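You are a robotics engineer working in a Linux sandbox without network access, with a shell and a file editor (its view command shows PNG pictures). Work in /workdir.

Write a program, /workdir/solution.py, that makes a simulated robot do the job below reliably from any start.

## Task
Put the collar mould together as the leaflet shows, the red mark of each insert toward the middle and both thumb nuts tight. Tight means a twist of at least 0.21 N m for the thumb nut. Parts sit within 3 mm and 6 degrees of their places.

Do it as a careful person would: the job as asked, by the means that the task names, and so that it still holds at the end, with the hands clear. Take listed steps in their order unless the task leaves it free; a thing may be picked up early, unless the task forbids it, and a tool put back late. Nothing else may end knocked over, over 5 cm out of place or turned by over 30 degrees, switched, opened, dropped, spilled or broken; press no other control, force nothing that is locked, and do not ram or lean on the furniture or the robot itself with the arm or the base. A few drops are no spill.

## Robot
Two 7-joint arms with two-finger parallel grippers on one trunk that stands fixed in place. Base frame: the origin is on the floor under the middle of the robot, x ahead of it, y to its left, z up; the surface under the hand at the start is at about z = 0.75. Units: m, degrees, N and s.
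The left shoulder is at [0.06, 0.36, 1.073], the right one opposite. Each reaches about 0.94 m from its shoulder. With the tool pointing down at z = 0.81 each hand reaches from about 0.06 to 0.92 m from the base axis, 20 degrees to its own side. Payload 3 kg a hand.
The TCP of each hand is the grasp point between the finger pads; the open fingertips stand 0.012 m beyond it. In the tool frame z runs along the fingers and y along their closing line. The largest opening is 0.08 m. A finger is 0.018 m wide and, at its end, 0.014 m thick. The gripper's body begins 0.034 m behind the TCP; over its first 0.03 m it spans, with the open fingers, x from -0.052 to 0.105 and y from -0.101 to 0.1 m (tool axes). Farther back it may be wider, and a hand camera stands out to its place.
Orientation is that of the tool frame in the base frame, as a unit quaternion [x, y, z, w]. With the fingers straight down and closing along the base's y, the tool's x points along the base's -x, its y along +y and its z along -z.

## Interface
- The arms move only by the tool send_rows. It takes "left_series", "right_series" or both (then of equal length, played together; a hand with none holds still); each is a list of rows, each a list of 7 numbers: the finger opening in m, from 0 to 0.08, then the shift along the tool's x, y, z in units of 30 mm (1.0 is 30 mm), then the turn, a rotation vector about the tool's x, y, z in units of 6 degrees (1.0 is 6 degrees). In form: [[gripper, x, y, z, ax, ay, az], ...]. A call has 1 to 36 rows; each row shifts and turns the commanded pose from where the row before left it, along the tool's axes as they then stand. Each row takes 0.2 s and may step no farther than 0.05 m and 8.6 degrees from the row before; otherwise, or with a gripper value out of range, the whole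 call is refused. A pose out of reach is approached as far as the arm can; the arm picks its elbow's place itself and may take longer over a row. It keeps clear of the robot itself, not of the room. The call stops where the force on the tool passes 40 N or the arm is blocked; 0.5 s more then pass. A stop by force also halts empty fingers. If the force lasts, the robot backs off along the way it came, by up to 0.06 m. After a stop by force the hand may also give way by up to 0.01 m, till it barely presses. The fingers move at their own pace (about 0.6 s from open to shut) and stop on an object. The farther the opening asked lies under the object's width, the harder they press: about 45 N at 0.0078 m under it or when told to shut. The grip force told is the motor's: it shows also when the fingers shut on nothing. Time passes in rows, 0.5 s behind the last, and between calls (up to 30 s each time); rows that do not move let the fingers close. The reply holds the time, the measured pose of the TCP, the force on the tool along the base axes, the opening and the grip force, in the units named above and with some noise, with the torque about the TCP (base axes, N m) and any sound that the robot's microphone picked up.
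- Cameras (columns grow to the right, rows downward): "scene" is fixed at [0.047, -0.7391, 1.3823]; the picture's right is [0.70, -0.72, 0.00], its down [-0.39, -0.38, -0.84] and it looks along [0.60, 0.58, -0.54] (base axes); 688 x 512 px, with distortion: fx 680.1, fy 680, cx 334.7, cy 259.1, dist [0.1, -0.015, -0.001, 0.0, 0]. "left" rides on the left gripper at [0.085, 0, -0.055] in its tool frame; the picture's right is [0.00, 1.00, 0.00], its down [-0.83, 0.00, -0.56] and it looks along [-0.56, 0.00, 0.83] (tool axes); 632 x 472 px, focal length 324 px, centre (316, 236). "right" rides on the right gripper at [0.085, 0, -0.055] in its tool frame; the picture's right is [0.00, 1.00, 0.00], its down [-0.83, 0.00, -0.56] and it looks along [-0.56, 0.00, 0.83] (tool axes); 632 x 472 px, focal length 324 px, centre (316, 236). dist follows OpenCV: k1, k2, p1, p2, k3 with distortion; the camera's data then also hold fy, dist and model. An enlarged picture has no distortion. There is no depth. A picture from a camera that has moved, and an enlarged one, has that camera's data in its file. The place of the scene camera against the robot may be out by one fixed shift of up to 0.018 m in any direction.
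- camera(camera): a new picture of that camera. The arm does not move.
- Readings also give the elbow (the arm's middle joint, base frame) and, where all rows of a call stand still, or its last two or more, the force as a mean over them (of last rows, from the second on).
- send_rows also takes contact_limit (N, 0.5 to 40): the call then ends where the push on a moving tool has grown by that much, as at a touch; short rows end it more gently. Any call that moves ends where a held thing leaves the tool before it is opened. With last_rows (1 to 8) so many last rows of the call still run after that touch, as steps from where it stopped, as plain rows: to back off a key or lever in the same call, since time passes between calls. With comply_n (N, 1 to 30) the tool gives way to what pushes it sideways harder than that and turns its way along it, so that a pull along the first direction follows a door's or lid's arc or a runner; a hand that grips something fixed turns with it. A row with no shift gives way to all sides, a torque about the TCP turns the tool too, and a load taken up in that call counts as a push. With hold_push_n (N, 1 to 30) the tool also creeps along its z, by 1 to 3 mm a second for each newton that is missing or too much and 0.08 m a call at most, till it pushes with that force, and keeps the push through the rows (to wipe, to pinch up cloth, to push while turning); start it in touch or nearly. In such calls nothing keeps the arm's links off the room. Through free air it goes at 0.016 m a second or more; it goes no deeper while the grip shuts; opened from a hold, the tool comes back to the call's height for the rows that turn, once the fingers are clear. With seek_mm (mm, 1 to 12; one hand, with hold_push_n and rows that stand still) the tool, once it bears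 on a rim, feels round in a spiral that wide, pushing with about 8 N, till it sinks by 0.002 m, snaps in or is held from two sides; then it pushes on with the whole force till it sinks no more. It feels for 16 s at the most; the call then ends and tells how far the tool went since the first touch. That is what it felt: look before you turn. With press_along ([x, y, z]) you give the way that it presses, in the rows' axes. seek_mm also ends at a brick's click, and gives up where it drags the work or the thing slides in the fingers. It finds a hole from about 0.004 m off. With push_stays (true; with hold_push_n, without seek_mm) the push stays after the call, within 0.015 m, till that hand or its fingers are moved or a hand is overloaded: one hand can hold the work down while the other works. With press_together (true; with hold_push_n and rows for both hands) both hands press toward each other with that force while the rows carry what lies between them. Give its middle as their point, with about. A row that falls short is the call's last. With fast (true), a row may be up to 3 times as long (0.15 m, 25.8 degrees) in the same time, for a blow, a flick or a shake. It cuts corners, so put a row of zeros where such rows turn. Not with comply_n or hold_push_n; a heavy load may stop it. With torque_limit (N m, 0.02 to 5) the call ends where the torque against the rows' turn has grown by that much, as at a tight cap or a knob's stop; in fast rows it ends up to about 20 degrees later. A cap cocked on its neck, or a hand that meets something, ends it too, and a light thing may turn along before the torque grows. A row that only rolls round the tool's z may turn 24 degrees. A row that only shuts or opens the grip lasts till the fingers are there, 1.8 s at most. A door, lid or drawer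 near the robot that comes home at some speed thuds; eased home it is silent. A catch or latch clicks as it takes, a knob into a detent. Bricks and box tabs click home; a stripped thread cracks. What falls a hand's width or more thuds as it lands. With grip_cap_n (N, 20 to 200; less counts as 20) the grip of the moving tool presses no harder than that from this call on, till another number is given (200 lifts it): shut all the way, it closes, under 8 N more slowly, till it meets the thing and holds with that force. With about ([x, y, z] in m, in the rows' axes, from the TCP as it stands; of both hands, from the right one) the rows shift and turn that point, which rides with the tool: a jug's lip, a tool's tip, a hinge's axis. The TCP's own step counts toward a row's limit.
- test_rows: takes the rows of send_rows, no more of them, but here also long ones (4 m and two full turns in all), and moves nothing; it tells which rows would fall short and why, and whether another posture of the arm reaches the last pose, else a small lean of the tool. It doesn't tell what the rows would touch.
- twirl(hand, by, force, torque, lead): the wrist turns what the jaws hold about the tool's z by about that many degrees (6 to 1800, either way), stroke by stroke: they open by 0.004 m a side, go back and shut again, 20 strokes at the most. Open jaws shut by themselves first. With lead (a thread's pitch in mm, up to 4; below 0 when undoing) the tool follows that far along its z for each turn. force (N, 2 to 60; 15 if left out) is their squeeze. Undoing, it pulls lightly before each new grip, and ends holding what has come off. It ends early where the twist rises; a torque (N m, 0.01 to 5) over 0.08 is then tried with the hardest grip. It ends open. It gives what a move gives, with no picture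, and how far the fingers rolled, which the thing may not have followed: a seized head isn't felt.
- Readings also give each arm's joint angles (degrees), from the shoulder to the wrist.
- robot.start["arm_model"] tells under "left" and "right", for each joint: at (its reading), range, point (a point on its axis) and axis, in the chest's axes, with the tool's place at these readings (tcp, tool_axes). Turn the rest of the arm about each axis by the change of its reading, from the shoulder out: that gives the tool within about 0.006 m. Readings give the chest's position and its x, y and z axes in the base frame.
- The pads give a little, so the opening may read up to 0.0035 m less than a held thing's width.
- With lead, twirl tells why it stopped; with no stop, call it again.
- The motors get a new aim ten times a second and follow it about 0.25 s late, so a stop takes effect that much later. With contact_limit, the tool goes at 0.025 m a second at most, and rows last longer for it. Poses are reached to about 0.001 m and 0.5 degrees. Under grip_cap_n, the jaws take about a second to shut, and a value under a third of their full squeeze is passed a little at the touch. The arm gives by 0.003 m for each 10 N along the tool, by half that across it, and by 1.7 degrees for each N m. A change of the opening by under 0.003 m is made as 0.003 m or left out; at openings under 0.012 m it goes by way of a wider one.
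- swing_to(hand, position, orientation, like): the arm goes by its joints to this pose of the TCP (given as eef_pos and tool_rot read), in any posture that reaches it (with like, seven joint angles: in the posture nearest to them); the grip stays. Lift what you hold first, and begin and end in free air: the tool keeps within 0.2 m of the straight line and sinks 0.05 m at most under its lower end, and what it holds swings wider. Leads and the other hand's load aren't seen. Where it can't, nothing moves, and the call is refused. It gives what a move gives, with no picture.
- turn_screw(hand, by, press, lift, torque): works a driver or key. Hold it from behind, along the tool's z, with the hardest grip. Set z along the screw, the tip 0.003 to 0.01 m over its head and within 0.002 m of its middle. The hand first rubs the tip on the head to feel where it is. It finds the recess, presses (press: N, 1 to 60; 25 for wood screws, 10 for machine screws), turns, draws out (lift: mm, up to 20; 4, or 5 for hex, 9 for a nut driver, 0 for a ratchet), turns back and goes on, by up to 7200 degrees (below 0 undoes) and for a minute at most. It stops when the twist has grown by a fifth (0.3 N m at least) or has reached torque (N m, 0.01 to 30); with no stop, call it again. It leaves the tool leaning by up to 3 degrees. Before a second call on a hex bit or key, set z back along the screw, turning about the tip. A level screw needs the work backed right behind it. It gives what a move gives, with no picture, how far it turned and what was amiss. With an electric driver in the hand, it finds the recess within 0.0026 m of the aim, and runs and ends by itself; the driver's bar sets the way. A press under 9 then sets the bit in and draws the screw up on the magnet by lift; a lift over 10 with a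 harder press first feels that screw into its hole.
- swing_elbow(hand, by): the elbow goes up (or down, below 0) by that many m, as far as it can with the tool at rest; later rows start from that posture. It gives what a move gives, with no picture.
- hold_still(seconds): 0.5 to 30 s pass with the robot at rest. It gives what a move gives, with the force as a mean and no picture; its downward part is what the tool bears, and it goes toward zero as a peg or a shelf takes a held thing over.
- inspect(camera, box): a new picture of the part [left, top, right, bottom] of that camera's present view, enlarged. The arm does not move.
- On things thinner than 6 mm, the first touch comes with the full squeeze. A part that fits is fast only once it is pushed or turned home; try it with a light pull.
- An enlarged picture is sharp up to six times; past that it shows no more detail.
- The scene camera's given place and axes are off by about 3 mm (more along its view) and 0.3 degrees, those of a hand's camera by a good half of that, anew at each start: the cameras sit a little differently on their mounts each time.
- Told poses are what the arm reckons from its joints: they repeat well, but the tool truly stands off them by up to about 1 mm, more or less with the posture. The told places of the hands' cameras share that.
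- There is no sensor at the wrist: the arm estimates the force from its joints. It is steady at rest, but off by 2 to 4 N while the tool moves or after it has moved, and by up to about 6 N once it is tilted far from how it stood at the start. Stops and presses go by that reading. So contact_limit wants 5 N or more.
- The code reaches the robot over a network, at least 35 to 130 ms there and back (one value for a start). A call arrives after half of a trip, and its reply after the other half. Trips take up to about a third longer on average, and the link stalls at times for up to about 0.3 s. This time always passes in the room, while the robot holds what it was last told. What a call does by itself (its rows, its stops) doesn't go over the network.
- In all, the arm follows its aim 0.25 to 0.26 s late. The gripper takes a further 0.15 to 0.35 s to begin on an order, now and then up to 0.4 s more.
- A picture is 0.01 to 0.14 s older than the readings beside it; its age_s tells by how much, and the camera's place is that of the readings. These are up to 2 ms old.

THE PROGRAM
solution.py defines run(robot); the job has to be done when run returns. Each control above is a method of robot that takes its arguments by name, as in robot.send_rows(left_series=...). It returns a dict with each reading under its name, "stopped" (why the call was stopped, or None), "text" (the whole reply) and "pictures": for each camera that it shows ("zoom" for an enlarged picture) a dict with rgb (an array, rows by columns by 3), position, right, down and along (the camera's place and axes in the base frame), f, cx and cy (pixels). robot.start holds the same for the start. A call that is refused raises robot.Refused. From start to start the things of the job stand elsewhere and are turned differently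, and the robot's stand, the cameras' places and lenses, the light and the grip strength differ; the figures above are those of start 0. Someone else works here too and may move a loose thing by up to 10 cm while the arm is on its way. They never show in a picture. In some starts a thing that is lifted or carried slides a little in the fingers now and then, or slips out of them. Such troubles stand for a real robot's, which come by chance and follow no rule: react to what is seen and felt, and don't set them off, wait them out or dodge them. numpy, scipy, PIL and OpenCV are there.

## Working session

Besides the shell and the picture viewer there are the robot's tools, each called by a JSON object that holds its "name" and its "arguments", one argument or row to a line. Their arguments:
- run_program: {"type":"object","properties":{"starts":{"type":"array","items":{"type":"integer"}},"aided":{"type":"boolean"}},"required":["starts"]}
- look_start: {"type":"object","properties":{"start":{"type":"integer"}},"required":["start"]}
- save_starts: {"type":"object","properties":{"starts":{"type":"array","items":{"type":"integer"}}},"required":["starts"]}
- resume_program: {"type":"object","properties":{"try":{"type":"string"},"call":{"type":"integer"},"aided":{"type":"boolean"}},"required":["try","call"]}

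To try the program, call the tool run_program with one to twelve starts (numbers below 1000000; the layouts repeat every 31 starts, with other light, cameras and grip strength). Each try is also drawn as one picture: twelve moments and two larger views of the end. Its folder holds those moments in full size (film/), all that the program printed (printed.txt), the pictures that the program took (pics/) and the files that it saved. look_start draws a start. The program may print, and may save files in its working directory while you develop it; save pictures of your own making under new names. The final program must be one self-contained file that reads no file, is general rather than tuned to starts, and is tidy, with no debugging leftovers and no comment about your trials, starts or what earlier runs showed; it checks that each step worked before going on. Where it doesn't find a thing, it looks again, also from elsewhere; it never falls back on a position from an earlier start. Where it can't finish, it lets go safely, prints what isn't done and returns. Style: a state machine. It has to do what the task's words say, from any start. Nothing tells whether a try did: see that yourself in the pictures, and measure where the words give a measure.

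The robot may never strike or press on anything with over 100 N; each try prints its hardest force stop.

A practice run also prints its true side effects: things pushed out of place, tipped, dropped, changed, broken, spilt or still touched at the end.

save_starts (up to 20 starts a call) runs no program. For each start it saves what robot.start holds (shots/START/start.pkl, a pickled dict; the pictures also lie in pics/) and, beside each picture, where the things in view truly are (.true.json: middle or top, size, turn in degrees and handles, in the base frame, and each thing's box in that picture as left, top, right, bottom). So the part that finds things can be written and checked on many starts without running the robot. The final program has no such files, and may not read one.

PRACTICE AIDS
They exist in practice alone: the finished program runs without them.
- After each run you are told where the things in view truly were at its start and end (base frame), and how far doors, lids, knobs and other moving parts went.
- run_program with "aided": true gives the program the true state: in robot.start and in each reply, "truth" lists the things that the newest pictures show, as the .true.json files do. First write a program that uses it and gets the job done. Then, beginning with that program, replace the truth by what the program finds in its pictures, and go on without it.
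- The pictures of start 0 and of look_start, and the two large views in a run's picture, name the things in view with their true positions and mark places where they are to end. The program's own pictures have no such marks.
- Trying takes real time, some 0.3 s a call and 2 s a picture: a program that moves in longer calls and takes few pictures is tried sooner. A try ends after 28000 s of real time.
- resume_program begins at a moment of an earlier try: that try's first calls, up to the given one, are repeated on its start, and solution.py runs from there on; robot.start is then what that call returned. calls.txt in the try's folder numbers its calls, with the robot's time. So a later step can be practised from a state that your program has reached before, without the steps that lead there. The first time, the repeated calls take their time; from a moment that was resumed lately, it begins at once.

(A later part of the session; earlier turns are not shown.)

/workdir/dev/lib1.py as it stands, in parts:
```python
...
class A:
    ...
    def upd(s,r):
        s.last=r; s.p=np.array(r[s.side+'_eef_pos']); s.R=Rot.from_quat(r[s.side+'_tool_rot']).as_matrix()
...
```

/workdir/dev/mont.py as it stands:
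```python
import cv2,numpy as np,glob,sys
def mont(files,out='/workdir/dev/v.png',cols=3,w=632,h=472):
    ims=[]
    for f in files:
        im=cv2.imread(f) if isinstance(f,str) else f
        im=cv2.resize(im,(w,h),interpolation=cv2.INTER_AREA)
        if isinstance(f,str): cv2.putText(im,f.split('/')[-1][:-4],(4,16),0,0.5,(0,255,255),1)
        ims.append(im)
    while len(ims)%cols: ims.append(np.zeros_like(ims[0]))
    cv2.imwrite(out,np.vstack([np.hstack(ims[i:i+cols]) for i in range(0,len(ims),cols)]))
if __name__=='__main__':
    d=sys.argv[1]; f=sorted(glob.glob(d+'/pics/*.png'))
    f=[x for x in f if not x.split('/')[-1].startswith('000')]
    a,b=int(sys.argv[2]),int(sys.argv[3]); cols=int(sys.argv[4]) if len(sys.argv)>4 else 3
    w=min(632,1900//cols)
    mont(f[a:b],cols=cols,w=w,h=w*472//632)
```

```bash
cd /workdir; sed -n 140,196p runs/008_start0/calls.txt | tr '\n' ';'; echo; tail -50 runs/008_start0/printed.txt | cut -c1-420
```

```text
140 176.6 s camera;141 176.6 s inspect;142 178.4 s send_rows;143 178.4 s inspect;144 179.6 s send_rows;145 180.5 s send_rows;146 180.6 s camera;147 183.3 s send_rows;148 184.3 s send_rows;149 184.3 s inspect;150 185.7 s send_rows;151 185.7 s inspect;152 187.2 s send_rows;153 188.6 s send_rows;154 188.6 s inspect;155 191.6 s send_rows;156 192.3 s send_rows;157 192.4 s camera;158 192.4 s inspect;159 194.2 s send_rows;160 194.2 s inspect;161 260.0 s twirl;162 260.0 s inspect;163 325.0 s twirl;164 325.0 s inspect;165 386.3 s twirl;166 386.4 s inspect;167 387.3 s send_rows;168 390.5 s send_rows;169 390.5 s camera;170 394.3 s send_rows;171 395.2 s send_rows;172 395.2 s inspect;173 396.6 s send_rows;174 396.7 s inspect;175 398.3 s send_rows;176 399.6 s send_rows;177 399.7 s inspect;178 403.2 s send_rows;179 404.0 s send_rows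;180 404.1 s camera;181 404.1 s inspect;182 405.8 s send_rows;183 405.8 s inspect;184 471.9 s twirl;185 471.9 s inspect;186 537.4 s twirl;187 537.4 s inspect;188 609.0 s twirl;189 609.1 s inspect;190 651.5 s twirl;191 651.6 s inspect;192 652.5 s send_rows;193 654.5 s send_rows;194 655.6 s send_rows;195 655.7 s camera;196 655.7 s camera;
   >> stops so far 1
right  z 94.0 err [-0.8  0.2  0. ] [ 0.2 -0.2 -0.1] F [-0.2, -0.6, 1.4] o 0.0303 t 404.0
   >> stops so far 1
right down z 81.7 err [ 0.3  0.4 -0.3] [ 0.  -0.2 -0.1] F [4.1, -0.1, 0.2] o 0.0303 t 405.8
time: 471.9
left_eef_pos: [0.4544, 0.341, 0.9474]
left_tool_rot: [0.0, 1.0, 0.004, 0.003]
left_ft_force: [0.0, -1.1, -1.3]
left_mean force: [-0.14, -1.12, -1.18]
left_torque: [0.11, -0.2, -0.16]
left_opening: 0.0699
left_grasp_force: 0.0
left_joint angles: [36.1, -17.7, -35.1, 155.2, -16.3, 40.3, 14.9]
left_elbow: [0.0619, 0.417, 1.3952]
right_eef_pos: [0.5215, -0.0359, 0.8279]
right_tool_rot: [0.772, 0.636, -0.002, 0.0]
right_ft_force: [-0.3, -0.6, 0.2]
right_mean force: [-0.31, -0.6, 0.32]
right_torque: [0.06, 0.02, -0.3]
right_opening: 0.0474
right_grasp_force: 0.1
right_joint angles: [65.6, 29.3, -29.5, 123.0, 25.5, 33.8, 118.7]
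right_elbow: [0.1869, -0.1789, 1.314]
chest position: [-0.0001, -0.0002, 1.0729]
chest axes: [[1.0, 0.0, 0.0], [0.0, 1.0, 0.0], [0.0, 0.0, 1.0]]
stops so far: 1
fingers rolled: 1010.0
strokes: 7
   >> stops so far 1
   >> fingers rolled 1010.0
   >> strokes 7
(array([ 0.5216, -0.0359,  0.826 ]), None, 537.4)
   >> stops so far 1
   >> fingers rolled 900.0
   >> strokes 6
(array([ 0.5212, -0.0363,  0.8256]), None, 609.0)
   >> stops so far 1
   >> fingers rolled 900.0
   >> strokes 6
(array([ 0.521 , -0.036 ,  0.8257]), 'the twist at the wrist rose to the torque asked for', 651.5)
   >> stops so far 1
   >> fingers rolled 300.0
   >> strokes 4
   >> stops so far 1
right  z 135.4 err [-0.2 -0.1 -0.3] [-0.1 -0.1  0. ] F [-0.6, -1.3, -0.5] o 0.047 t 652.5
   >> stops so far 1
right  z 135.7 err [0.7 0.  0.3] [ 0.  -0.1  0. ] F [0.3, -1.0, 0.2] o 0.047 t 654.5
   >> stops so far 1
right  z 180.3 err [-0.1 -0.2  0.3] [-0.1 -0.1 -0.2] F [-0.3, 0.5, 0.4] o 0.047 t 655.6
TRUTH [('mould base', [0.618, -0.021, 0.785], -171.0, 0), ('cavity insert', [0.654, -0.016, 0.779], -171.0, 0), ('core pin', [0.654, -0.016, 0.786], 9.0, 0), ('guide pin', [0.691, -0.01, 0.786], 173.0, 0), ('cavity insert', [0.582, -0.027, 0.779], 9.0, 0), ('core pin', [0.582, -0.027, 0.786], 11.0, 0), ('guide pin', [0.545, -0.033, 0.786], 85.0, 0), ('cover plate', [0.618, -0.021, 0.798], 9.0, 0), ('sprue bush', [0.6
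```

View /workdir/runs/008_start0/film.png

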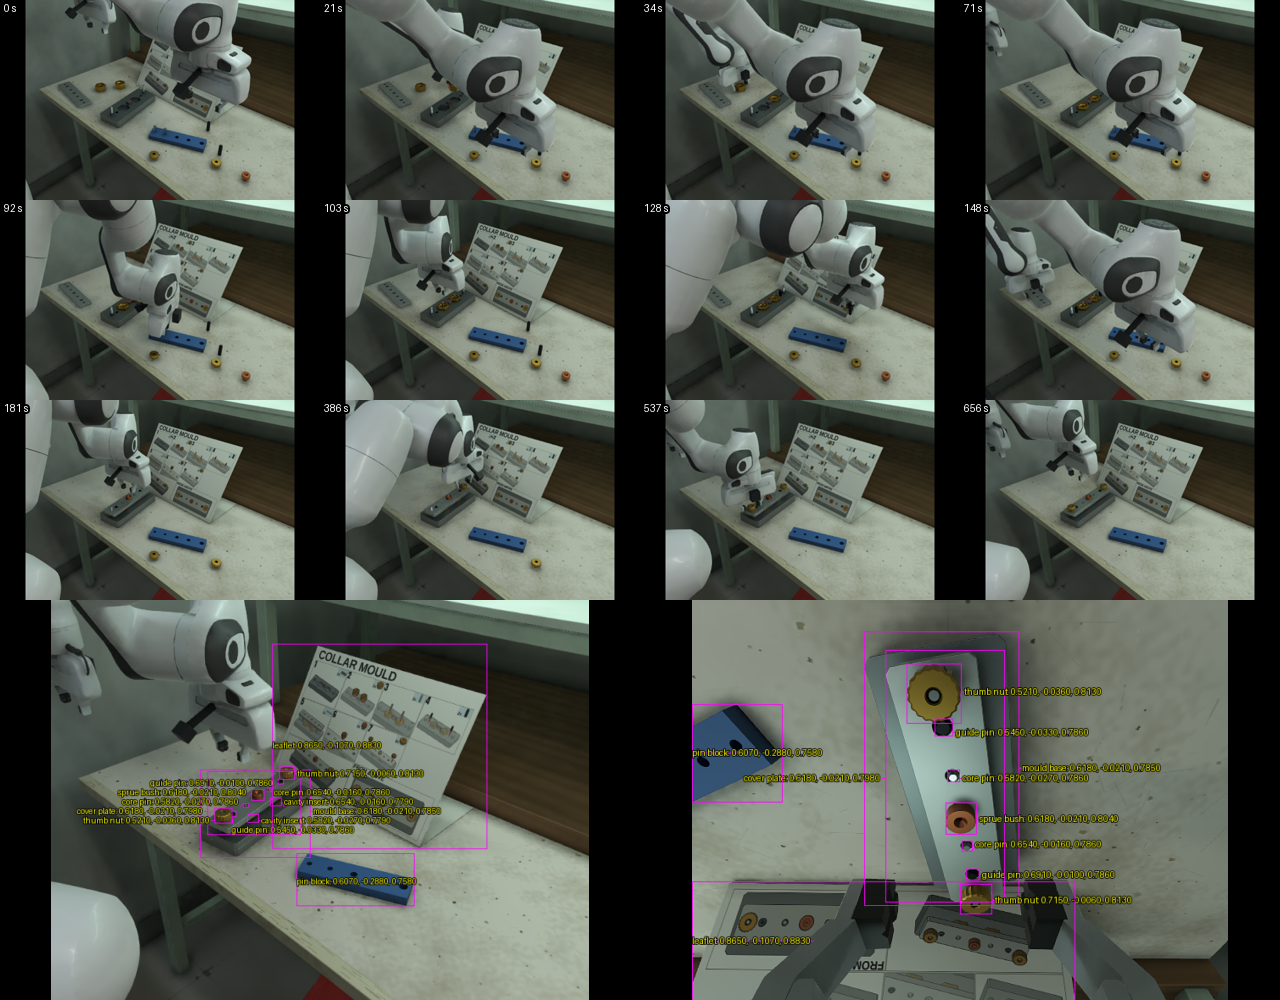

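```bash
cd /workdir; cat > dev/e7.py <<'E'
def run(robot):
    a=A(robot,'right')
    yaw=np.degrees(np.arctan2(-a.R[1,0],-a.R[0,0])); print('yaw',yaw,a.p,a.last['right_ft_force'],a.last['right_torque'])
    def st(tag,r):
        a.upd(r); y=np.degrees(np.arctan2(-a.R[1,0],-a.R[0,0]))
        print(tag,'t',r['time'],'p',np.round((a.p-[.715,-.006,.75])*1e3,1),'yaw %.1f'%y,'F',r['right_ft_force'],'T',r['right_torque'],'o',r['right_opening'],r['right_grasp_force'],'j7',r['right_joint angles'][6],r['stopped'],'el',r['right_elbow'])
    def roll(g,d,step=24):
        n=int(np.ceil(abs(d)/step)); return [[g,0,0,0,0,0,d/n/6]]*n
    def S(tag,rows,**k):
        r=robot.send_rows(right_series=rows,**k); st(tag,r); return r
    def nut():
        r=robot.camera(camera='right'); print('   NUT',[(t['centre'],t['yaw'],t['tilt']) for t in r['truth'] if t['name'] in('thumb nut','mould base') and t['centre'][2]>.78])
    nut()
    S('first',roll(0,80),hold_push_n=4,grip_cap_n=20); nut()
    for k in range(14):
        S('back',[[.04,0,0,0,0,0,0]]+roll(.04,-264)+[[0,0,0,0,0,0,0]])
        if k<3: r=S('turn',roll(0,264),hold_push_n=3,torque_limit=.15)
        else: r=S('turn',[[0,0,0,1.4/30,0,0,0]]+roll(0,264),torque_limit=.15)
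        if k%2==0: nut()
        if r['stopped']: break
    nut()
    S('still',[[0,0,0,0,0,0,0]]*3)
    S('open',[[.04,0,0,0,0,0,0]]*3)
    S('shut',[[0,0,0,0,0,0,0]],grip_cap_n=200)
    for k in range(10):
        r=S('step',[[0,0,0,0,0,0,2/6]]+[[0,0,0,0,0,0,0]]*2); print(r['text'].split('stops so far')[-1][:200])
        if k==0: T0=r['right_torque'][2]
        if abs(r['right_torque'][2]-T0)>.6: break
    nut()
    S('open',[[.04,0,0,0,0,0,0]]*3); nut()
E
cat dev/lib1.py dev/e7.py > solution.py
```

```text
(no output)
```

{"name": "resume_program", "arguments": {
  "try": "008_start0",
  "call": 160,
  "aided": true
}}

```text
start 0: the program ran to its end; ended at 265 s after 35 calls; force stops 0; side effects: none; picture: runs/010_start0/film.png
truly, at the start (base frame, m): mould base middle [0.618, -0.022, 0.785], turned -171.0 degrees; cavity insert middle [0.708, 0.147, 0.763], turned -9.0 degrees; core pin middle [0.574, -0.211, 0.774], turned -67.0 degrees; guide pin middle [0.652, -0.431, 0.77], turned 163.0 degrees; cavity insert middle [0.631, 0.192, 0.763], turned 97.0 degrees; core pin middle [0.59, -0.246, 0.774], turned -67.0 degrees; guide pin middle [0.73, -0.332, 0.77], turned 75.0 degrees; cover plate middle [0.522, 0.239, 0.756], turned -98.0 degrees; sprue bush middle [0.617, -0.54, 0.761], turned -39.0 degrees; thumb nut middle [0.493, -0.287, 0.759], turned 87.0 degrees; thumb nut middle [0.603, -0.449, 0.759], turned -137.0 degrees; pin block middle [0.607, -0.288, 0.758], turned -67.0 degrees; leaflet middle [0.865, -0.107, 0.883], turned -91.0 degrees
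truly, at the end (base frame, m): mould base middle [0.618, -0.021, 0.785], turned -171.0 degrees; cavity insert middle [0.654, -0.016, 0.779], turned -171.0 degrees; core pin middle [0.654, -0.015, 0.786], turned 9.0 degrees; guide pin middle [0.691, -0.01, 0.786], turned 173.0 degrees; cavity insert middle [0.583, -0.026, 0.779], turned 9.0 degrees; core pin middle [0.583, -0.026, 0.786], turned 11.0 degrees; guide pin middle [0.545, -0.033, 0.786], turned 85.0 degrees; cover plate middle [0.618, -0.021, 0.798], turned 9.0 degrees; sprue bush middle [0.618, -0.021, 0.804], turned -29.0 degrees; thumb nut middle [0.715, -0.006, 0.816], turned 34.0 degrees; thumb nut middle [0.603, -0.449, 0.759], turned -137.0 degrees; leaflet middle [0.865, -0.107, 0.883], turned -91.0 degrees; pin block middle [0.607, -0.288, 0.758], turned -67.0 degrees
0.3599, -0.284, 1.1781]
turn t 247.8 p [ 1.  -1.5 77.1] yaw 126.3 F [-0.2, 0.1, 1.2] T [0.07, 0.0, -0.29] o 0.0303 17.3 j7 -87.4 stopped in row 5 (right hand): the torque grew by the amount asked; the commanded pose is now the measured one el [0.3491, -0.2641, 1.1911]
   NUT [([0.618, -0.021, 0.785], -171.0, 0), ([0.715, -0.006, 0.816], 54.0, 0)]
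still t 249.0 p [ 1.  -1.5 77.1] yaw 126.3 F [-0.6, 0.2, 1.3] T [0.08, 0.03, -0.29] o 0.0303 17.8 j7 -87.4 None el [0.3491, -0.2639, 1.1901]
open t 250.5 p [ 1.  -1.5 77.1] yaw 126.3 F [0.2, 0.4, 1.2] T [0.08, 0.01, -0.29] o 0.0403 0.0 j7 -87.4 None el [0.3491, -0.2641, 1.191]
shut t 251.7 p [ 1.  -1.5 77.1] yaw 126.3 F [-0.1, 0.4, 1.3] T [0.1, 0.02, -0.31] o 0.0296 45.5 j7 -87.4 None el [0.3491, -0.2641, 1.191]
step t 252.8 p [ 0.9 -1.5 77.1] yaw 124.1 F [-0.5, 0.2, 0.7] T [0.04, -0.09, -0.27] o 0.0296 45.6 j7 -85.4 None el [0.3491, -0.263, 1.191]
: 1
step t 254.0 p [ 0.9 -1.5 77.1] yaw 122.3 F [0.3, 0.2, -0.1] T [-0.11, -0.04, -0.35] o 0.0296 44.9 j7 -83.7 None el [0.348, -0.2628, 1.1911]
: 1
step t 255.1 p [ 0.8 -1.6 77.1] yaw 120.0 F [0.4, -0.5, 0.8] T [0.11, 0.14, -0.25] o 0.0296 44.8 j7 -81.6 None el [0.3481, -0.2622, 1.1919]
: 1
step t 256.3 p [ 0.8 -1.6 77.1] yaw 118.3 F [-3.0, -2.5, 0.7] T [-0.06, 0.03, -0.31] o 0.0296 45.1 j7 -80.1 None el [0.348, -0.2609, 1.192]
: 1
step t 257.4 p [ 0.7 -1.6 77.1] yaw 116.0 F [-2.8, -1.6, 0.8] T [-0.01, 0.15, -0.25] o 0.0296 45.5 j7 -78.0 None el [0.347, -0.2612, 1.1921]
: 1
step t 258.6 p [ 0.7 -1.6 77. ] yaw 114.3 F [-3.8, -1.9, 1.6] T [-0.04, 0.07, -0.34] o 0.0296 45.0 j7 -76.3 None el [0.347, -0.2601, 1.1922]
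: 1
step t 259.7 p [ 0.6 -1.7 77. ] yaw 112.0 F [-3.9, -1.0, 1.3] T [0.12, 0.04, -0.2] o 0.0296 45.2 j7 -74.3 None el [0.347, -0.259, 1.193]
: 1
step t 260.9 p [ 0.6 -1.7 77. ] yaw 110.4 F [-3.6, -1.7, 1.5] T [0.14, 0.03, -0.33] o 0.0296 44.6 j7 -72.7 None el [0.346, -0.259, 1.193]
: 1
step t 262.0 p [ 0.5 -1.7 77. ] yaw 108.0 F [-3.2, -2.8, 1.3] T [0.1, 0.06, -0.33] o 0.0296 45.0 j7 -70.5 None el [0.3463, -0.2581, 1.1931]
: 1
step t 263.1 p [ 0.5 -1.7 77. ] yaw 106.3 F [-3.1, -2.3, 2.4] T [0.13, -0.04, -0.4] o 0.0296 44.6 j7 -68.9 None el [0.3459, -0.2572, 1.194]
: 1
   NUT [([0.618, -0.021, 0.785], -171.0, 0), ([0.715, -0.006, 0.816], 34.0, 0)]
open t 265.0 p [ 0.3 -1.7 76.8] yaw 106.3 F [-0.1, 0.2, 1.2] T [0.11, 0.01, -0.43] o 0.0396 0.1 j7 -68.9 None el [0.3459, -0.2572, 1.194]
   NUT [([0.618, -0.021, 0.785], -171.0, 0), ([0.715, -0.006, 0.816], 34.0, 0)]
```

```bash
cd /workdir; head -30 runs/010_start0/printed.txt | cut -c1-260
```

```text
yaw 9.289556234552846 [ 0.7162 -0.0056  0.8373] [-0.2, -0.7, -0.2] [-0.04, -0.2, -0.36]
   NUT [([0.618, -0.021, 0.785], -171.0, 0), ([0.715, -0.006, 0.827], 96.0, 0)]
first t 195.8 p [ 0.5 -0.4 82.8] yaw -70.6 F [-4.9, -6.1, 0.7] T [0.02, -0.07, -0.14] o 0.0303 19.8 j7 97.1 None el [0.319, -0.2091, 1.202]
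   NUT [([0.618, -0.021, 0.785], -171.0, 0), ([0.715, -0.006, 0.822], 15.0, 1)]
back t 201.2 p [ 2.2  0.3 83.8] yaw -167.0 F [2.1, -2.4, 1.0] T [0.03, 0.0, -0.29] o 0.0307 17.4 j7 -147.6 None el [0.3629, -0.293, 1.1749]
turn t 205.6 p [ 0.2 -0.7 82.2] yaw -70.8 F [-4.3, -7.5, 3.3] T [0.11, -0.04, -0.34] o 0.03 16.6 j7 95.8 None el [0.316, -0.202, 1.2011]
   NUT [([0.618, -0.021, 0.785], -171.0, 0), ([0.715, -0.006, 0.82], 122.0, 0)]
back t 210.8 p [ 1.5  0.2 82.2] yaw -166.7 F [-1.2, -3.8, 0.7] T [0.04, 0.07, -0.2] o 0.0303 16.3 j7 -148.5 None el [0.3611, -0.2889, 1.1781]
turn t 214.5 p [ 0.  -0.5 81.3] yaw -71.0 F [-5.6, -5.5, 1.5] T [-0.01, 0.14, -0.39] o 0.03 18.2 j7 95.0 None el [0.314, -0.1979, 1.2]
back t 219.7 p [ 1.5  0.2 81.4] yaw -166.7 F [-1.6, -3.7, 1.3] T [0.0, 0.0, -0.28] o 0.0303 17.0 j7 -149.0 None el [0.3601, -0.287, 1.1791]
turn t 224.6 p [ 0.4 -0.6 80.1] yaw -71.0 F [-3.9, -7.4, 2.2] T [0.24, -0.07, -0.28] o 0.03 17.9 j7 94.4 None el [0.3131, -0.1961, 1.1988]
   NUT [([0.618, -0.021, 0.785], -171.0, 0), ([0.715, -0.006, 0.818], -58.0, 0)]
back t 229.8 p [ 1.4  0.2 80.1] yaw -166.8 F [-1.1, -3.6, 2.1] T [0.02, 0.07, -0.13] o 0.0303 16.8 j7 -149.3 None el [0.3601, -0.2858, 1.1792]
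turn t 232.8 p [ 0.1 -0.3 78.9] yaw -70.9 F [-7.3, -6.5, 2.5] T [0.07, -0.05, -0.38] o 0.03 18.0 j7 94.0 None el [0.3122, -0.1938, 1.198]
back t 237.7 p [ 1.6  0.1 78.7] yaw -166.4 F [-2.1, -3.6, 0.7] T [0.08, 0.1, -0.23] o 0.0303 16.6 j7 -149.6 None el [0.36, -0.2838, 1.179]
turn t 240.7 p [-0.1 -0.4 77.3] yaw -71.0 F [-7.0, -6.5, 3.9] T [0.03, 0.15, -0.33] o 0.03 17.8 j7 93.9 None el [0.312, -0.1929, 1.197]
   NUT [([0.618, -0.021, 0.785], -171.0, 0), ([0.715, -0.006, 0.816], 122.0, 0)]
back t 245.9 p [ 1.7  0.3 77.4] yaw -166.7 F [2.2, -2.1, 0.2] T [0.17, 0.05, -0.34] o 0.0303 17.4 j7 -149.7 None el [0.3599, -0.284, 1.1781]
turn t 247.8 p [ 1.  -1.5 77.1] yaw 126.3 F [-0.2, 0.1, 1.2] T [0.07, 0.0, -0.29] o 0.0303 17.3 j7 -87.4 stopped in row 5 (right hand): the torque grew by the amount asked; the commanded pose is now the measured one el [0.3491, -0.2641, 1.1911]
   NUT [([0.618, -0.021, 0.785], -171.0, 0), ([0.715, -0.006, 0.816], 54.0, 0)]
still t 249.0 p [ 1.  -1.5 77.1] yaw 126.3 F [-0.6, 0.2, 1.3] T [0.08, 0.03, -0.29] o 0.0303 17.8 j7 -87.4 None el [0.3491, -0.2639, 1.1901]
open t 250.5 p [ 1.  -1.5 77.1] yaw 126.3 F [0.2, 0.4, 1.2] T [0.08, 0.01, -0.29] o 0.0403 0.0 j7 -87.4 None el [0.3491, -0.2641, 1.191]
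shut t 251.7 p [ 1.  -1.5 77.1] yaw 126.3 F [-0.1, 0.4, 1.3] T [0.1, 0.02, -0.31] o 0.0296 45.5 j7 -87.4 None el [0.3491, -0.2641, 1.191]
step t 252.8 p [ 0.9 -1.5 77.1] yaw 124.1 F [-0.5, 0.2, 0.7] T [0.04, -0.09, -0.27] o 0.0296 45.6 j7 -85.4 None el [0.3491, -0.263, 1.191]
: 1
step t 254.0 p [ 0.9 -1.5 77.1] yaw 122.3 F [0.3, 0.2, -0.1] T [-0.11, -0.04, -0.35] o 0.0296 44.9 j7 -83.7 None el [0.348, -0.2628, 1.1911]
: 1
step t 255.1 p [ 0.8 -1.6 77.1] yaw 120.0 F [0.4, -0.5, 0.8] T [0.11, 0.14, -0.25] o 0.0296 44.8 j7 -81.6 None el [0.3481, -0.2622, 1.1919]
: 1
step t 256.3 p [ 0.8 -1.6 77.1] yaw 118.3 F [-3.0, -2.5, 0.7] T [-0.06, 0.03, -0.31] o 0.0296 45.1 j7 -80.1 None el [0.348, -0.2609, 1.192]
```

```bash
cd /workdir; tail -3 runs/010_start0/calls.txt; cat > dev/e7.py <<'E'
def run(robot):
    a=A(robot,'right')
    def st(tag,r):
        a.upd(r); y=np.degrees(np.arctan2(-a.R[1,0],-a.R[0,0]))
        print(tag,'t',r['time'],'p',np.round((a.p-[.715,-.006,.75])*1e3,1),'yaw %.1f'%y,'F',r['right_ft_force'],'T',r['right_torque'][2],'o',r['right_opening'],r['right_grasp_force'],'j7',r['right_joint angles'][6],(r['stopped'] or '')[:60],[ (k,r[k]) for k in r if 'sound' in k or 'heard' in k])
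    def roll(g,d,step=24):
        n=int(np.ceil(abs(d)/step)); return [[g,0,0,0,0,0,d/n/6]]*n
    def S(tag,rows,**k):
        r=robot.send_rows(right_series=rows,**k); st(tag,r); return r
    def nut():
        r=robot.camera(camera='right'); print('   NUT',[(t['centre'],t['yaw'],t['tilt']) for t in r['truth'] if t['name'] in('thumb nut','mould base') and t['centre'][2]>.78])
    def tq(n=6):
        v=[robot.hold_still(seconds=.5)['right_torque'][2] for _ in range(n)]; print('    T mean %.3f sd %.3f'%(np.mean(v),np.std(v))); return np.mean(v)
    back=86
    for k in range(6):
        S('back',[[.037,0,0,0,0,0,0]]+roll(.037,-back)+[[0.02,0,0,0,0,0,0]]); back=264
        r=S('turn',[[0.02,0,0,1.1/30,0,0,0]]+roll(0.02,264),torque_limit=.35)
        if r['stopped']: break
    nut(); tq()
    S('open',[[.04,0,0,0,0,0,0]]*3); T0=tq(); nut()
    S('back',roll(.04,-60)); T0=tq()
    S('shut',[[0,0,0,0,0,0,0]],grip_cap_n=200); tq()
    for k in range(12):
        r=S('step',[[0,0,0,0,0,0,3/6]])
        if abs(tq(3)-T0)>1.0: break
    nut()
    S('open',[[.04,0,0,0,0,0,0]]*3); tq(); nut()
E
cat dev/lib1.py dev/e7.py > solution.py
```

```text
193 263.2 s camera
194 265.0 s send_rows
195 265.0 s camera
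```

{"name": "resume_program", "arguments": {
  "try": "010_start0",
  "call": 195,
  "aided": true
}}

```text
start 0: the program ran to its end; ended at 372 s after 92 calls; force stops 0; side effects: none; picture: runs/011_start0/film.png
truly, at the start (base frame, m): mould base middle [0.618, -0.022, 0.785], turned -171.0 degrees; cavity insert middle [0.708, 0.147, 0.763], turned -9.0 degrees; core pin middle [0.574, -0.211, 0.774], turned -67.0 degrees; guide pin middle [0.652, -0.431, 0.77], turned 163.0 degrees; cavity insert middle [0.631, 0.192, 0.763], turned 97.0 degrees; core pin middle [0.59, -0.246, 0.774], turned -67.0 degrees; guide pin middle [0.73, -0.332, 0.77], turned 75.0 degrees; cover plate middle [0.522, 0.239, 0.756], turned -98.0 degrees; sprue bush middle [0.617, -0.54, 0.761], turned -39.0 degrees; thumb nut middle [0.493, -0.287, 0.759], turned 87.0 degrees; thumb nut middle [0.603, -0.449, 0.759], turned -137.0 degrees; pin block middle [0.607, -0.288, 0.758], turned -67.0 degrees; leaflet middle [0.865, -0.107, 0.883], turned -91.0 degrees
truly, at the end (base frame, m): mould base middle [0.618, -0.022, 0.785], turned -171.0 degrees; cavity insert middle [0.654, -0.016, 0.779], turned -171.0 degrees; core pin middle [0.654, -0.016, 0.786], turned 9.0 degrees; guide pin middle [0.692, -0.01, 0.786], turned 172.0 degrees; cavity insert middle [0.583, -0.027, 0.779], turned 9.0 degrees; core pin middle [0.583, -0.027, 0.786], turned 10.0 degrees; guide pin middle [0.545, -0.033, 0.786], turned 84.0 degrees; cover plate middle [0.618, -0.022, 0.798], turned 9.0 degrees; sprue bush middle [0.619, -0.021, 0.804], turned -30.0 degrees; thumb nut middle [0.715, -0.007, 0.813], turned -13.0 degrees; thumb nut middle [0.603, -0.449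, 0.759], turned -137.0 degrees; leaflet middle [0.865, -0.107, 0.883], turned -91.0 degrees; pin block middle [0.607, -0.288, 0.758], turned -67.0 degrees
283.9 p [ 1.2 -0.7 74.2] yaw -167.7 F [-0.4, 0.2, 0.8] T -0.25 o 0.03 45.3 j7 -148.9  []
turn t 287.0 p [ 1.5 -2.3 73.6] yaw -54.0 F [2.6, -2.2, 1.9] T -0.29 o 0.03 44.7 j7 77.6 stopped in row 12 (right hand): the torque grew by the amoun []
   NUT [([0.618, -0.022, 0.785], -171.0, 0), ([0.715, -0.007, 0.813], 1.0, 0)]
    T mean -0.308 sd 0.020
open t 295.5 p [ 1.4 -2.2 73.6] yaw -54.0 F [-0.1, -0.6, 2.0] T -0.26 o 0.04 0.0 j7 77.7  []
    T mean -0.257 sd 0.005
   NUT [([0.618, -0.022, 0.785], -171.0, 0), ([0.715, -0.007, 0.813], 1.0, 0)]
back t 303.0 p [ 0.6 -0.6 73.6] yaw 6.9 F [1.0, -0.8, 0.1] T -0.39 o 0.04 0.1 j7 22.4  []
    T mean -0.307 sd 0.009
shut t 310.4 p [ 1.  -0.7 73.6] yaw 6.4 F [-0.5, -1.2, 1.0] T -0.3 o 0.03 44.6 j7 22.9  []
    T mean -0.270 sd 0.037
step t 317.5 p [ 1.  -0.8 73.6] yaw 3.6 F [1.1, 0.3, 1.2] T 0.01 o 0.03 45.2 j7 25.3  []
    T mean -0.157 sd 0.061
step t 321.4 p [ 1.  -0.8 73.6] yaw 0.8 F [-2.1, -1.6, 2.7] T -0.06 o 0.03 45.5 j7 27.8  []
    T mean -0.110 sd 0.028
step t 325.2 p [ 1.  -0.8 73.6] yaw -2.2 F [1.9, 0.0, 0.5] T -0.1 o 0.03 44.6 j7 30.6  []
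    T mean -0.433 sd 0.087
step t 329.3 p [ 1.  -0.8 73.6] yaw -5.0 F [2.1, -0.1, 0.0] T 0.12 o 0.03 45.4 j7 33.1  []
    T mean -0.123 sd 0.114
step t 333.2 p [ 0.9 -0.9 73.6] yaw -8.3 F [-0.4, -0.7, -0.6] T -0.12 o 0.0303 45.3 j7 36.2  []
    T mean -0.287 sd 0.098
step t 337.1 p [ 0.9 -0.9 73.6] yaw -11.4 F [-1.3, -1.3, 1.4] T -0.07 o 0.0303 44.8 j7 39.0  []
    T mean -0.177 sd 0.076
step t 340.9 p [ 0.8 -0.9 73.6] yaw -14.4 F [1.9, -0.4, 0.7] T -0.13 o 0.03 45.0 j7 41.7  []
    T mean -0.310 sd 0.102
step t 344.8 p [ 0.7 -0.9 73.6] yaw -17.5 F [0.9, -1.7, 1.8] T -0.21 o 0.03 45.2 j7 44.7  []
    T mean -0.377 sd 0.066
step t 348.7 p [ 0.7 -0.9 73.6] yaw -20.1 F [1.7, -0.7, 0.2] T -0.13 o 0.03 44.7 j7 47.1  []
    T mean -0.340 sd 0.043
step t 352.8 p [ 0.7 -0.9 73.6] yaw -23.3 F [0.6, -1.1, 1.6] T -0.1 o 0.03 45.2 j7 49.8  []
    T mean -0.287 sd 0.113
step t 356.6 p [ 0.5 -0.8 73.6] yaw -26.1 F [1.2, -1.1, 0.3] T 0.1 o 0.0296 44.9 j7 52.3  []
    T mean -0.113 sd 0.061
step t 360.5 p [ 0.6 -0.9 73.6] yaw -28.8 F [-1.0, 0.3, 0.8] T 0.16 o 0.0296 45.3 j7 54.8  []
    T mean -0.063 sd 0.038
   NUT [([0.618, -0.022, 0.785], -171.0, 0), ([0.715, -0.007, 0.813], -13.0, 0)]
open t 365.3 p [ 0.6 -0.9 73.5] yaw -29.8 F [0.1, 0.3, 0.2] T -0.35 o 0.0396 0.0 j7 55.8  []
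    T mean -0.355 sd 0.010
   NUT [([0.618, -0.022, 0.785], -171.0, 0), ([0.715, -0.007, 0.813], -13.0, 0)]
```

```bash
cd /workdir; cat runs/011_start0/printed.txt | cut -c1-220 | head -32
```

```text
back t 267.6 p [ 0.5 -0.3 76.5] yaw -167.8 F [0.2, 1.0, 0.4] T -0.2 o 0.03 45.2 j7 -148.8  []
turn t 270.6 p [ 0.   0.  75.9] yaw -72.0 F [-5.0, 2.0, 1.4] T -0.25 o 0.03 45.7 j7 94.4  []
back t 275.8 p [ 1.1 -0.6 75.5] yaw -167.9 F [0.1, 2.6, 0.2] T -0.2 o 0.0296 44.2 j7 -148.6  []
turn t 278.8 p [ 0.1 -0.1 74.6] yaw -72.2 F [-5.5, 0.9, 0.6] T -0.2 o 0.0296 43.7 j7 94.3  []
back t 283.9 p [ 1.2 -0.7 74.2] yaw -167.7 F [-0.4, 0.2, 0.8] T -0.25 o 0.03 45.3 j7 -148.9  []
turn t 287.0 p [ 1.5 -2.3 73.6] yaw -54.0 F [2.6, -2.2, 1.9] T -0.29 o 0.03 44.7 j7 77.6 stopped in row 12 (right hand): the torque grew by the amoun []
   NUT [([0.618, -0.022, 0.785], -171.0, 0), ([0.715, -0.007, 0.813], 1.0, 0)]
    T mean -0.308 sd 0.020
open t 295.5 p [ 1.4 -2.2 73.6] yaw -54.0 F [-0.1, -0.6, 2.0] T -0.26 o 0.04 0.0 j7 77.7  []
    T mean -0.257 sd 0.005
   NUT [([0.618, -0.022, 0.785], -171.0, 0), ([0.715, -0.007, 0.813], 1.0, 0)]
back t 303.0 p [ 0.6 -0.6 73.6] yaw 6.9 F [1.0, -0.8, 0.1] T -0.39 o 0.04 0.1 j7 22.4  []
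    T mean -0.307 sd 0.009
shut t 310.4 p [ 1.  -0.7 73.6] yaw 6.4 F [-0.5, -1.2, 1.0] T -0.3 o 0.03 44.6 j7 22.9  []
    T mean -0.270 sd 0.037
step t 317.5 p [ 1.  -0.8 73.6] yaw 3.6 F [1.1, 0.3, 1.2] T 0.01 o 0.03 45.2 j7 25.3  []
    T mean -0.157 sd 0.061
step t 321.4 p [ 1.  -0.8 73.6] yaw 0.8 F [-2.1, -1.6, 2.7] T -0.06 o 0.03 45.5 j7 27.8  []
    T mean -0.110 sd 0.028
step t 325.2 p [ 1.  -0.8 73.6] yaw -2.2 F [1.9, 0.0, 0.5] T -0.1 o 0.03 44.6 j7 30.6  []
    T mean -0.433 sd 0.087
step t 329.3 p [ 1.  -0.8 73.6] yaw -5.0 F [2.1, -0.1, 0.0] T 0.12 o 0.03 45.4 j7 33.1  []
    T mean -0.123 sd 0.114
step t 333.2 p [ 0.9 -0.9 73.6] yaw -8.3 F [-0.4, -0.7, -0.6] T -0.12 o 0.0303 45.3 j7 36.2  []
    T mean -0.287 sd 0.098
step t 337.1 p [ 0.9 -0.9 73.6] yaw -11.4 F [-1.3, -1.3, 1.4] T -0.07 o 0.0303 44.8 j7 39.0  []
    T mean -0.177 sd 0.076
step t 340.9 p [ 0.8 -0.9 73.6] yaw -14.4 F [1.9, -0.4, 0.7] T -0.13 o 0.03 45.0 j7 41.7  []
    T mean -0.310 sd 0.102
step t 344.8 p [ 0.7 -0.9 73.6] yaw -17.5 F [0.9, -1.7, 1.8] T -0.21 o 0.03 45.2 j7 44.7  []
    T mean -0.377 sd 0.066
step t 348.7 p [ 0.7 -0.9 73.6] yaw -20.1 F [1.7, -0.7, 0.2] T -0.13 o 0.03 44.7 j7 47.1  []
```

```bash
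cd /workdir; grep -o "('thumb nut', [^)]*)" runs/008_start0/printed.txt; tail -1 runs/011_start0/calls.txt; cat > dev/e7.py <<'E'
def run(robot):
    a=A(robot,'right')
    def st(tag,r):
        a.upd(r); y=np.degrees(np.arctan2(-a.R[1,0],-a.R[0,0]))
        print(tag,'t',r['time'],'yaw %.1f'%y,'F',r['right_ft_force'],'T',r['right_torque'][2],'o',r['right_opening'],r['right_grasp_force'],(r['stopped'] or '')[:20],[ (k,r[k]) for k in r if 'sound' in k or 'heard' in k])
    def roll(g,d,step=24):
        n=int(np.ceil(abs(d)/step)); return [[g,0,0,0,0,0,d/n/6]]*n
    def S(tag,rows,**k):
        r=robot.send_rows(right_series=rows,**k); st(tag,r); return r
    def nut():
        r=robot.camera(camera='right'); print('   NUT',[(t['yaw']) for t in r['truth'] if t['name'] in('thumb nut','mould base') and t['centre'][2]>.78])
    S('shut',[[0,0,0,0,0,0,0]],grip_cap_n=200)
    for lim in (.15,.25,.35):
        r=S('undo %.2f'%lim,roll(0,-40,2),torque_limit=lim); nut()
        if not r['stopped']: break
    S('undo',roll(0,-60)); nut()
    for lim in (.1,.1,.15,.2,.25,.3,.35,.4,.5,.6):
        r=S('lim %.2f'%lim,roll(0,60 if lim<.3 else 30,2),torque_limit=lim); nut()
    S('undo',roll(0,-150)); nut()
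    for tq in (.21,.3,.45):
        r=robot.twirl(hand='right',by=200,force=30,torque=tq); st('twirl %.2f'%tq,r); print(r['stopped'],r['fingers rolled'],r['strokes']); nut()
E
cat dev/lib1.py dev/e7.py > solution.py
```

```text
('thumb nut', [0.715, -0.006, 0.813], -13.0, 0)
('thumb nut', [0.715, -0.006, 0.813], -13.0, 0)
('thumb nut', [0.521, -0.036, 0.813], 108.0, 0)
287 371.6 s camera
```

{"name": "resume_program", "arguments": {
  "try": "011_start0",
  "call": 287,
  "aided": true
}}

```text
start 0: the program ran to its end; ended at 480 s after 37 calls; force stops 0; side effects: none; picture: runs/012_start0/film.png
truly, at the start (base frame, m): mould base middle [0.618, -0.022, 0.785], turned -171.0 degrees; cavity insert middle [0.708, 0.147, 0.763], turned -9.0 degrees; core pin middle [0.574, -0.211, 0.774], turned -67.0 degrees; guide pin middle [0.652, -0.431, 0.77], turned 163.0 degrees; cavity insert middle [0.631, 0.192, 0.763], turned 97.0 degrees; core pin middle [0.59, -0.246, 0.774], turned -67.0 degrees; guide pin middle [0.73, -0.332, 0.77], turned 75.0 degrees; cover plate middle [0.522, 0.239, 0.756], turned -98.0 degrees; sprue bush middle [0.617, -0.54, 0.761], turned -39.0 degrees; thumb nut middle [0.493, -0.287, 0.759], turned 87.0 degrees; thumb nut middle [0.603, -0.449, 0.759], turned -137.0 degrees; pin block middle [0.607, -0.288, 0.758], turned -67.0 degrees; leaflet middle [0.865, -0.107, 0.883], turned -91.0 degrees
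truly, at the end (base frame, m): mould base middle [0.618, -0.022, 0.785], turned -171.0 degrees; cavity insert middle [0.654, -0.016, 0.779], turned -171.0 degrees; core pin middle [0.654, -0.016, 0.786], turned 9.0 degrees; guide pin middle [0.692, -0.01, 0.786], turned 172.0 degrees; cavity insert middle [0.583, -0.027, 0.779], turned 9.0 degrees; core pin middle [0.583, -0.027, 0.786], turned 10.0 degrees; guide pin middle [0.545, -0.033, 0.786], turned 84.0 degrees; cover plate middle [0.618, -0.021, 0.798], turned 9.0 degrees; sprue bush middle [0.619, -0.021, 0.804], turned -30.0 degrees; thumb nut middle [0.715, -0.007, 0.813], turned -10.0 degrees; thumb nut middle [0.603, -0.449, 0.759], turned -137.0 degrees; leaflet middle [0.865, -0.107, 0.883], turned -91.0 degrees; pin block middle [0.607, -0.288, 0.758], turned -67.0 degrees
shut t 372.8 yaw -29.7 F [2.1, 1.2, 0.3] T -0.26 o 0.0296 45.1  []
undo 0.15 t 373.8 yaw -27.3 F [0.7, 0.1, 0.4] T -0.1 o 0.03 45.5 stopped in row 3 (ri []
   NUT [-171.0, -13.0]
undo 0.25 t 374.9 yaw -26.3 F [1.2, 0.5, 0.7] T -0.35 o 0.03 45.0 stopped in row 3 (ri []
   NUT [-171.0, -13.0]
undo 0.35 t 380.7 yaw 13.3 F [0.0, -0.1, 1.4] T -0.38 o 0.03 44.3  []
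   NUT [-171.0, 23.0]
undo t 381.9 yaw 73.5 F [-2.1, -1.7, 1.5] T -0.3 o 0.03 44.9  []
   NUT [-171.0, 83.0]
lim 0.10 t 383.6 yaw 64.9 F [-0.3, 0.1, 1.2] T -0.34 o 0.03 45.2 stopped in row 6 (ri []
   NUT [-171.0, 75.0]
lim 0.10 t 384.8 yaw 62.4 F [-1.6, -0.6, 1.2] T -0.31 o 0.03 44.7 stopped in row 3 (ri []
   NUT [-171.0, 72.0]
lim 0.15 t 389.4 yaw 39.9 F [-0.9, -1.6, 2.7] T -0.41 o 0.03 45.6 stopped in row 13 (r []
   NUT [-171.0, 50.0]
lim 0.20 t 391.0 yaw 34.9 F [-0.2, -0.8, 1.4] T -0.27 o 0.03 45.1 stopped in row 3 (ri []
   NUT [-171.0, 45.0]
lim 0.25 t 398.3 yaw -13.4 F [-1.3, -1.1, 2.0] T -0.43 o 0.03 45.0 stopped in row 26 (r []
   NUT [-171.0, -1.0]
lim 0.30 t 399.6 yaw -16.8 F [0.0, 0.4, 0.6] T -0.42 o 0.03 44.9 stopped in row 3 (ri []
   NUT [-171.0, -4.0]
lim 0.35 t 400.6 yaw -18.4 F [-1.7, -1.1, 2.3] T -0.43 o 0.03 44.9 stopped in row 3 (ri []
   NUT [-171.0, -5.0]
lim 0.40 t 402.3 yaw -22.7 F [-0.9, -1.2, 1.9] T -0.48 o 0.0296 45.0 stopped in row 4 (ri []
   NUT [-171.0, -9.0]
lim 0.50 t 403.5 yaw -25.7 F [0.0, 0.8, 1.8] T -0.32 o 0.03 44.9 stopped in row 3 (ri []
   NUT [-171.0, -11.0]
lim 0.60 t 409.5 yaw -54.6 F [-0.9, -0.6, 0.6] T 0.14 o 0.03 45.5  []
   NUT [-171.0, -15.0]
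undo t 411.6 yaw 95.1 F [3.4, -1.2, 0.5] T -0.26 o 0.03 44.8  []
   NUT [-171.0, 127.0]
twirl 0.21 t 427.6 yaw 25.4 F [-0.2, -0.9, 0.8] T -0.27 o 0.0459 0.0 the twist at the wri []
the twist at the wrist rose to the torque asked for 112.0 3
   NUT [-171.0, -2.0]
twirl 0.30 t 459.5 yaw 3.4 F [0.0, -0.7, 0.2] T -0.29 o 0.047 0.0  []
None 200.0 4
   NUT [-171.0, -9.0]
twirl 0.45 t 480.4 yaw -17.0 F [-1.1, -0.8, 2.3] T -0.33 o 0.0462 0.0  []
None 200.0 3
   NUT [-171.0, -10.0]
```

```bash
cd /workdir; cat runs/012_start0/printed.txt | cut -c1-220 | head -14
```

```text
shut t 372.8 yaw -29.7 F [2.1, 1.2, 0.3] T -0.26 o 0.0296 45.1  []
undo 0.15 t 373.8 yaw -27.3 F [0.7, 0.1, 0.4] T -0.1 o 0.03 45.5 stopped in row 3 (ri []
   NUT [-171.0, -13.0]
undo 0.25 t 374.9 yaw -26.3 F [1.2, 0.5, 0.7] T -0.35 o 0.03 45.0 stopped in row 3 (ri []
   NUT [-171.0, -13.0]
undo 0.35 t 380.7 yaw 13.3 F [0.0, -0.1, 1.4] T -0.38 o 0.03 44.3  []
   NUT [-171.0, 23.0]
undo t 381.9 yaw 73.5 F [-2.1, -1.7, 1.5] T -0.3 o 0.03 44.9  []
   NUT [-171.0, 83.0]
lim 0.10 t 383.6 yaw 64.9 F [-0.3, 0.1, 1.2] T -0.34 o 0.03 45.2 stopped in row 6 (ri []
   NUT [-171.0, 75.0]
lim 0.10 t 384.8 yaw 62.4 F [-1.6, -0.6, 1.2] T -0.31 o 0.03 44.7 stopped in row 3 (ri []
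   NUT [-171.0, 72.0]
lim 0.15 t 389.4 yaw 39.9 F [-0.9, -1.6, 2.7] T -0.41 o 0.03 45.6 stopped in row 13 (r []
```

```bash
cd /workdir; cat > dev/e7.py <<'E'
def run(robot):
    a=A(robot,'right')
    def st(tag,r):
        a.upd(r); y=np.degrees(np.arctan2(-a.R[1,0],-a.R[0,0]))
        print(tag,'t',r['time'],'z %.1f yaw %.1f'%(a.p[2]*1e3-750,y),'T',r['right_torque'][2],'o',r['right_opening'],(r['stopped'] or '')[:20],end=' ')
    def roll(g,d,step=24):
        n=int(np.ceil(abs(d)/step)); return [[g,0,0,0,0,0,d/n/6]]*n
    def S(tag,rows,**k):
        r=robot.send_rows(right_series=rows,**k); st(tag,r); return r
    def nut():
        r=robot.camera(camera='right'); print('   NUT',[(t['yaw']) for t in r['truth'] if t['name'] in('thumb nut','mould base') and t['centre'][2]>.78])
    S('shut',[[0,0,0,0,0,0,0]],grip_cap_n=200); print()
    def undo():
        robot.send_rows(right_series=roll(0,-60)+[[.037,0,0,0,0,0,0]]+roll(.037,-60)+[[0,0,0,0,0,0,0]])
    undo(); S('fast',roll(0,120)); nut()
    undo(); S('mid',roll(0,120,8)); nut()
    robot.send_rows(right_series=[[.037,0,0,0,0,0,0],[.037,0,0,2.8/30,0,0,0],[0,0,0,0,0,0,0]])
    undo(); S('deep fast',roll(0,120)); nut()
    undo(); S('deep mid',roll(0,120,8)); nut()
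    for k in range(3):
        robot.send_rows(right_series=[[.037,0,0,0,0,0,0]]+roll(.037,-47)+[[0,0,0,0,0,0,0]]); S('again',roll(0,40,4)); nut()
    for tq in (.25,.3,.35):
        r=robot.twirl(hand='right',by=40,force=45,torque=tq); st('twirl %.2f'%tq,r); print(r['fingers rolled'],r['strokes']); nut()
E
cat dev/lib1.py dev/e7.py > solution.py
```

```text
(no output)
```

{"name": "resume_program", "arguments": {
  "try": "011_start0",
  "call": 287,
  "aided": true
}}

```text
start 0: the program ran to its end; ended at 454 s after 29 calls; force stops 0; side effects: none; picture: runs/013_start0/film.png
truly, at the start (base frame, m): mould base middle [0.618, -0.022, 0.785], turned -171.0 degrees; cavity insert middle [0.708, 0.147, 0.763], turned -9.0 degrees; core pin middle [0.574, -0.211, 0.774], turned -67.0 degrees; guide pin middle [0.652, -0.431, 0.77], turned 163.0 degrees; cavity insert middle [0.631, 0.192, 0.763], turned 97.0 degrees; core pin middle [0.59, -0.246, 0.774], turned -67.0 degrees; guide pin middle [0.73, -0.332, 0.77], turned 75.0 degrees; cover plate middle [0.522, 0.239, 0.756], turned -98.0 degrees; sprue bush middle [0.617, -0.54, 0.761], turned -39.0 degrees; thumb nut middle [0.493, -0.287, 0.759], turned 87.0 degrees; thumb nut middle [0.603, -0.449, 0.759], turned -137.0 degrees; pin block middle [0.607, -0.288, 0.758], turned -67.0 degrees; leaflet middle [0.865, -0.107, 0.883], turned -91.0 degrees
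truly, at the end (base frame, m): mould base middle [0.618, -0.022, 0.785], turned -172.0 degrees; cavity insert middle [0.654, -0.016, 0.779], turned -172.0 degrees; core pin middle [0.654, -0.016, 0.786], turned 9.0 degrees; guide pin middle [0.692, -0.011, 0.786], turned 172.0 degrees; cavity insert middle [0.583, -0.027, 0.779], turned 8.0 degrees; core pin middle [0.583, -0.027, 0.786], turned 10.0 degrees; guide pin middle [0.545, -0.033, 0.786], turned 84.0 degrees; cover plate middle [0.618, -0.022, 0.798], turned 9.0 degrees; sprue bush middle [0.619, -0.021, 0.804], turned -30.0 degrees; thumb nut middle [0.715, -0.007, 0.813], turned -18.0 degrees; thumb nut middle [0.603, -0.449, 0.759], turned -137.0 degrees; leaflet middle [0.865, -0.107, 0.883], turned -91.0 degrees; pin block middle [0.607, -0.288, 0.758], turned -67.0 degrees
shut t 372.8 z 73.7 yaw -29.7 T -0.27 o 0.0296  
fast t 377.7 z 73.9 yaw -29.7 T -0.08 o 0.03     NUT [-171.0, -17.0]
mid t 385.2 z 74.6 yaw -29.3 T -0.14 o 0.03     NUT [-171.0, -15.0]
deep fast t 393.2 z 71.3 yaw -29.5 T -0.14 o 0.03     NUT [-171.0, -18.0]
deep mid t 400.2 z 71.2 yaw -29.2 T 0.06 o 0.03     NUT [-172.0, -16.0]
again t 405.3 z 71.4 yaw -22.7 T -0.12 o 0.03     NUT [-172.0, -16.0]
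again t 410.5 z 70.7 yaw -15.3 T 0.13 o 0.0303     NUT [-172.0, -17.0]
again t 415.5 z 70.8 yaw -8.0 T 0.29 o 0.03     NUT [-172.0, -17.0]
twirl 0.25 t 427.7 z 70.8 yaw -8.1 T -0.32 o 0.047 the twist at the wri 0.0 2
   NUT [-172.0, -17.0]
twirl 0.30 t 440.0 z 70.8 yaw -7.6 T -0.27 o 0.0459 the twist at the wri 1.0 2
   NUT [-172.0, -18.0]
twirl 0.35 t 454.1 z 71.2 yaw -33.8 T -0.13 o 0.0466 the twist at the wri 21.0 2
   NUT [-172.0, -18.0]
```

```bash
cd /workdir/dev; python3 -c "
from mont import *
import pickle
ims=[]
for s in (31,32,34):
    for t in pickle.load(open(f'../runs/009_start{s}/sh.pkl','rb')): ims.append(t[1]['rgb'][:,:,::-1])
mont(ims,cols=4,w=480,h=358)
"
```

```text
(no output)
```

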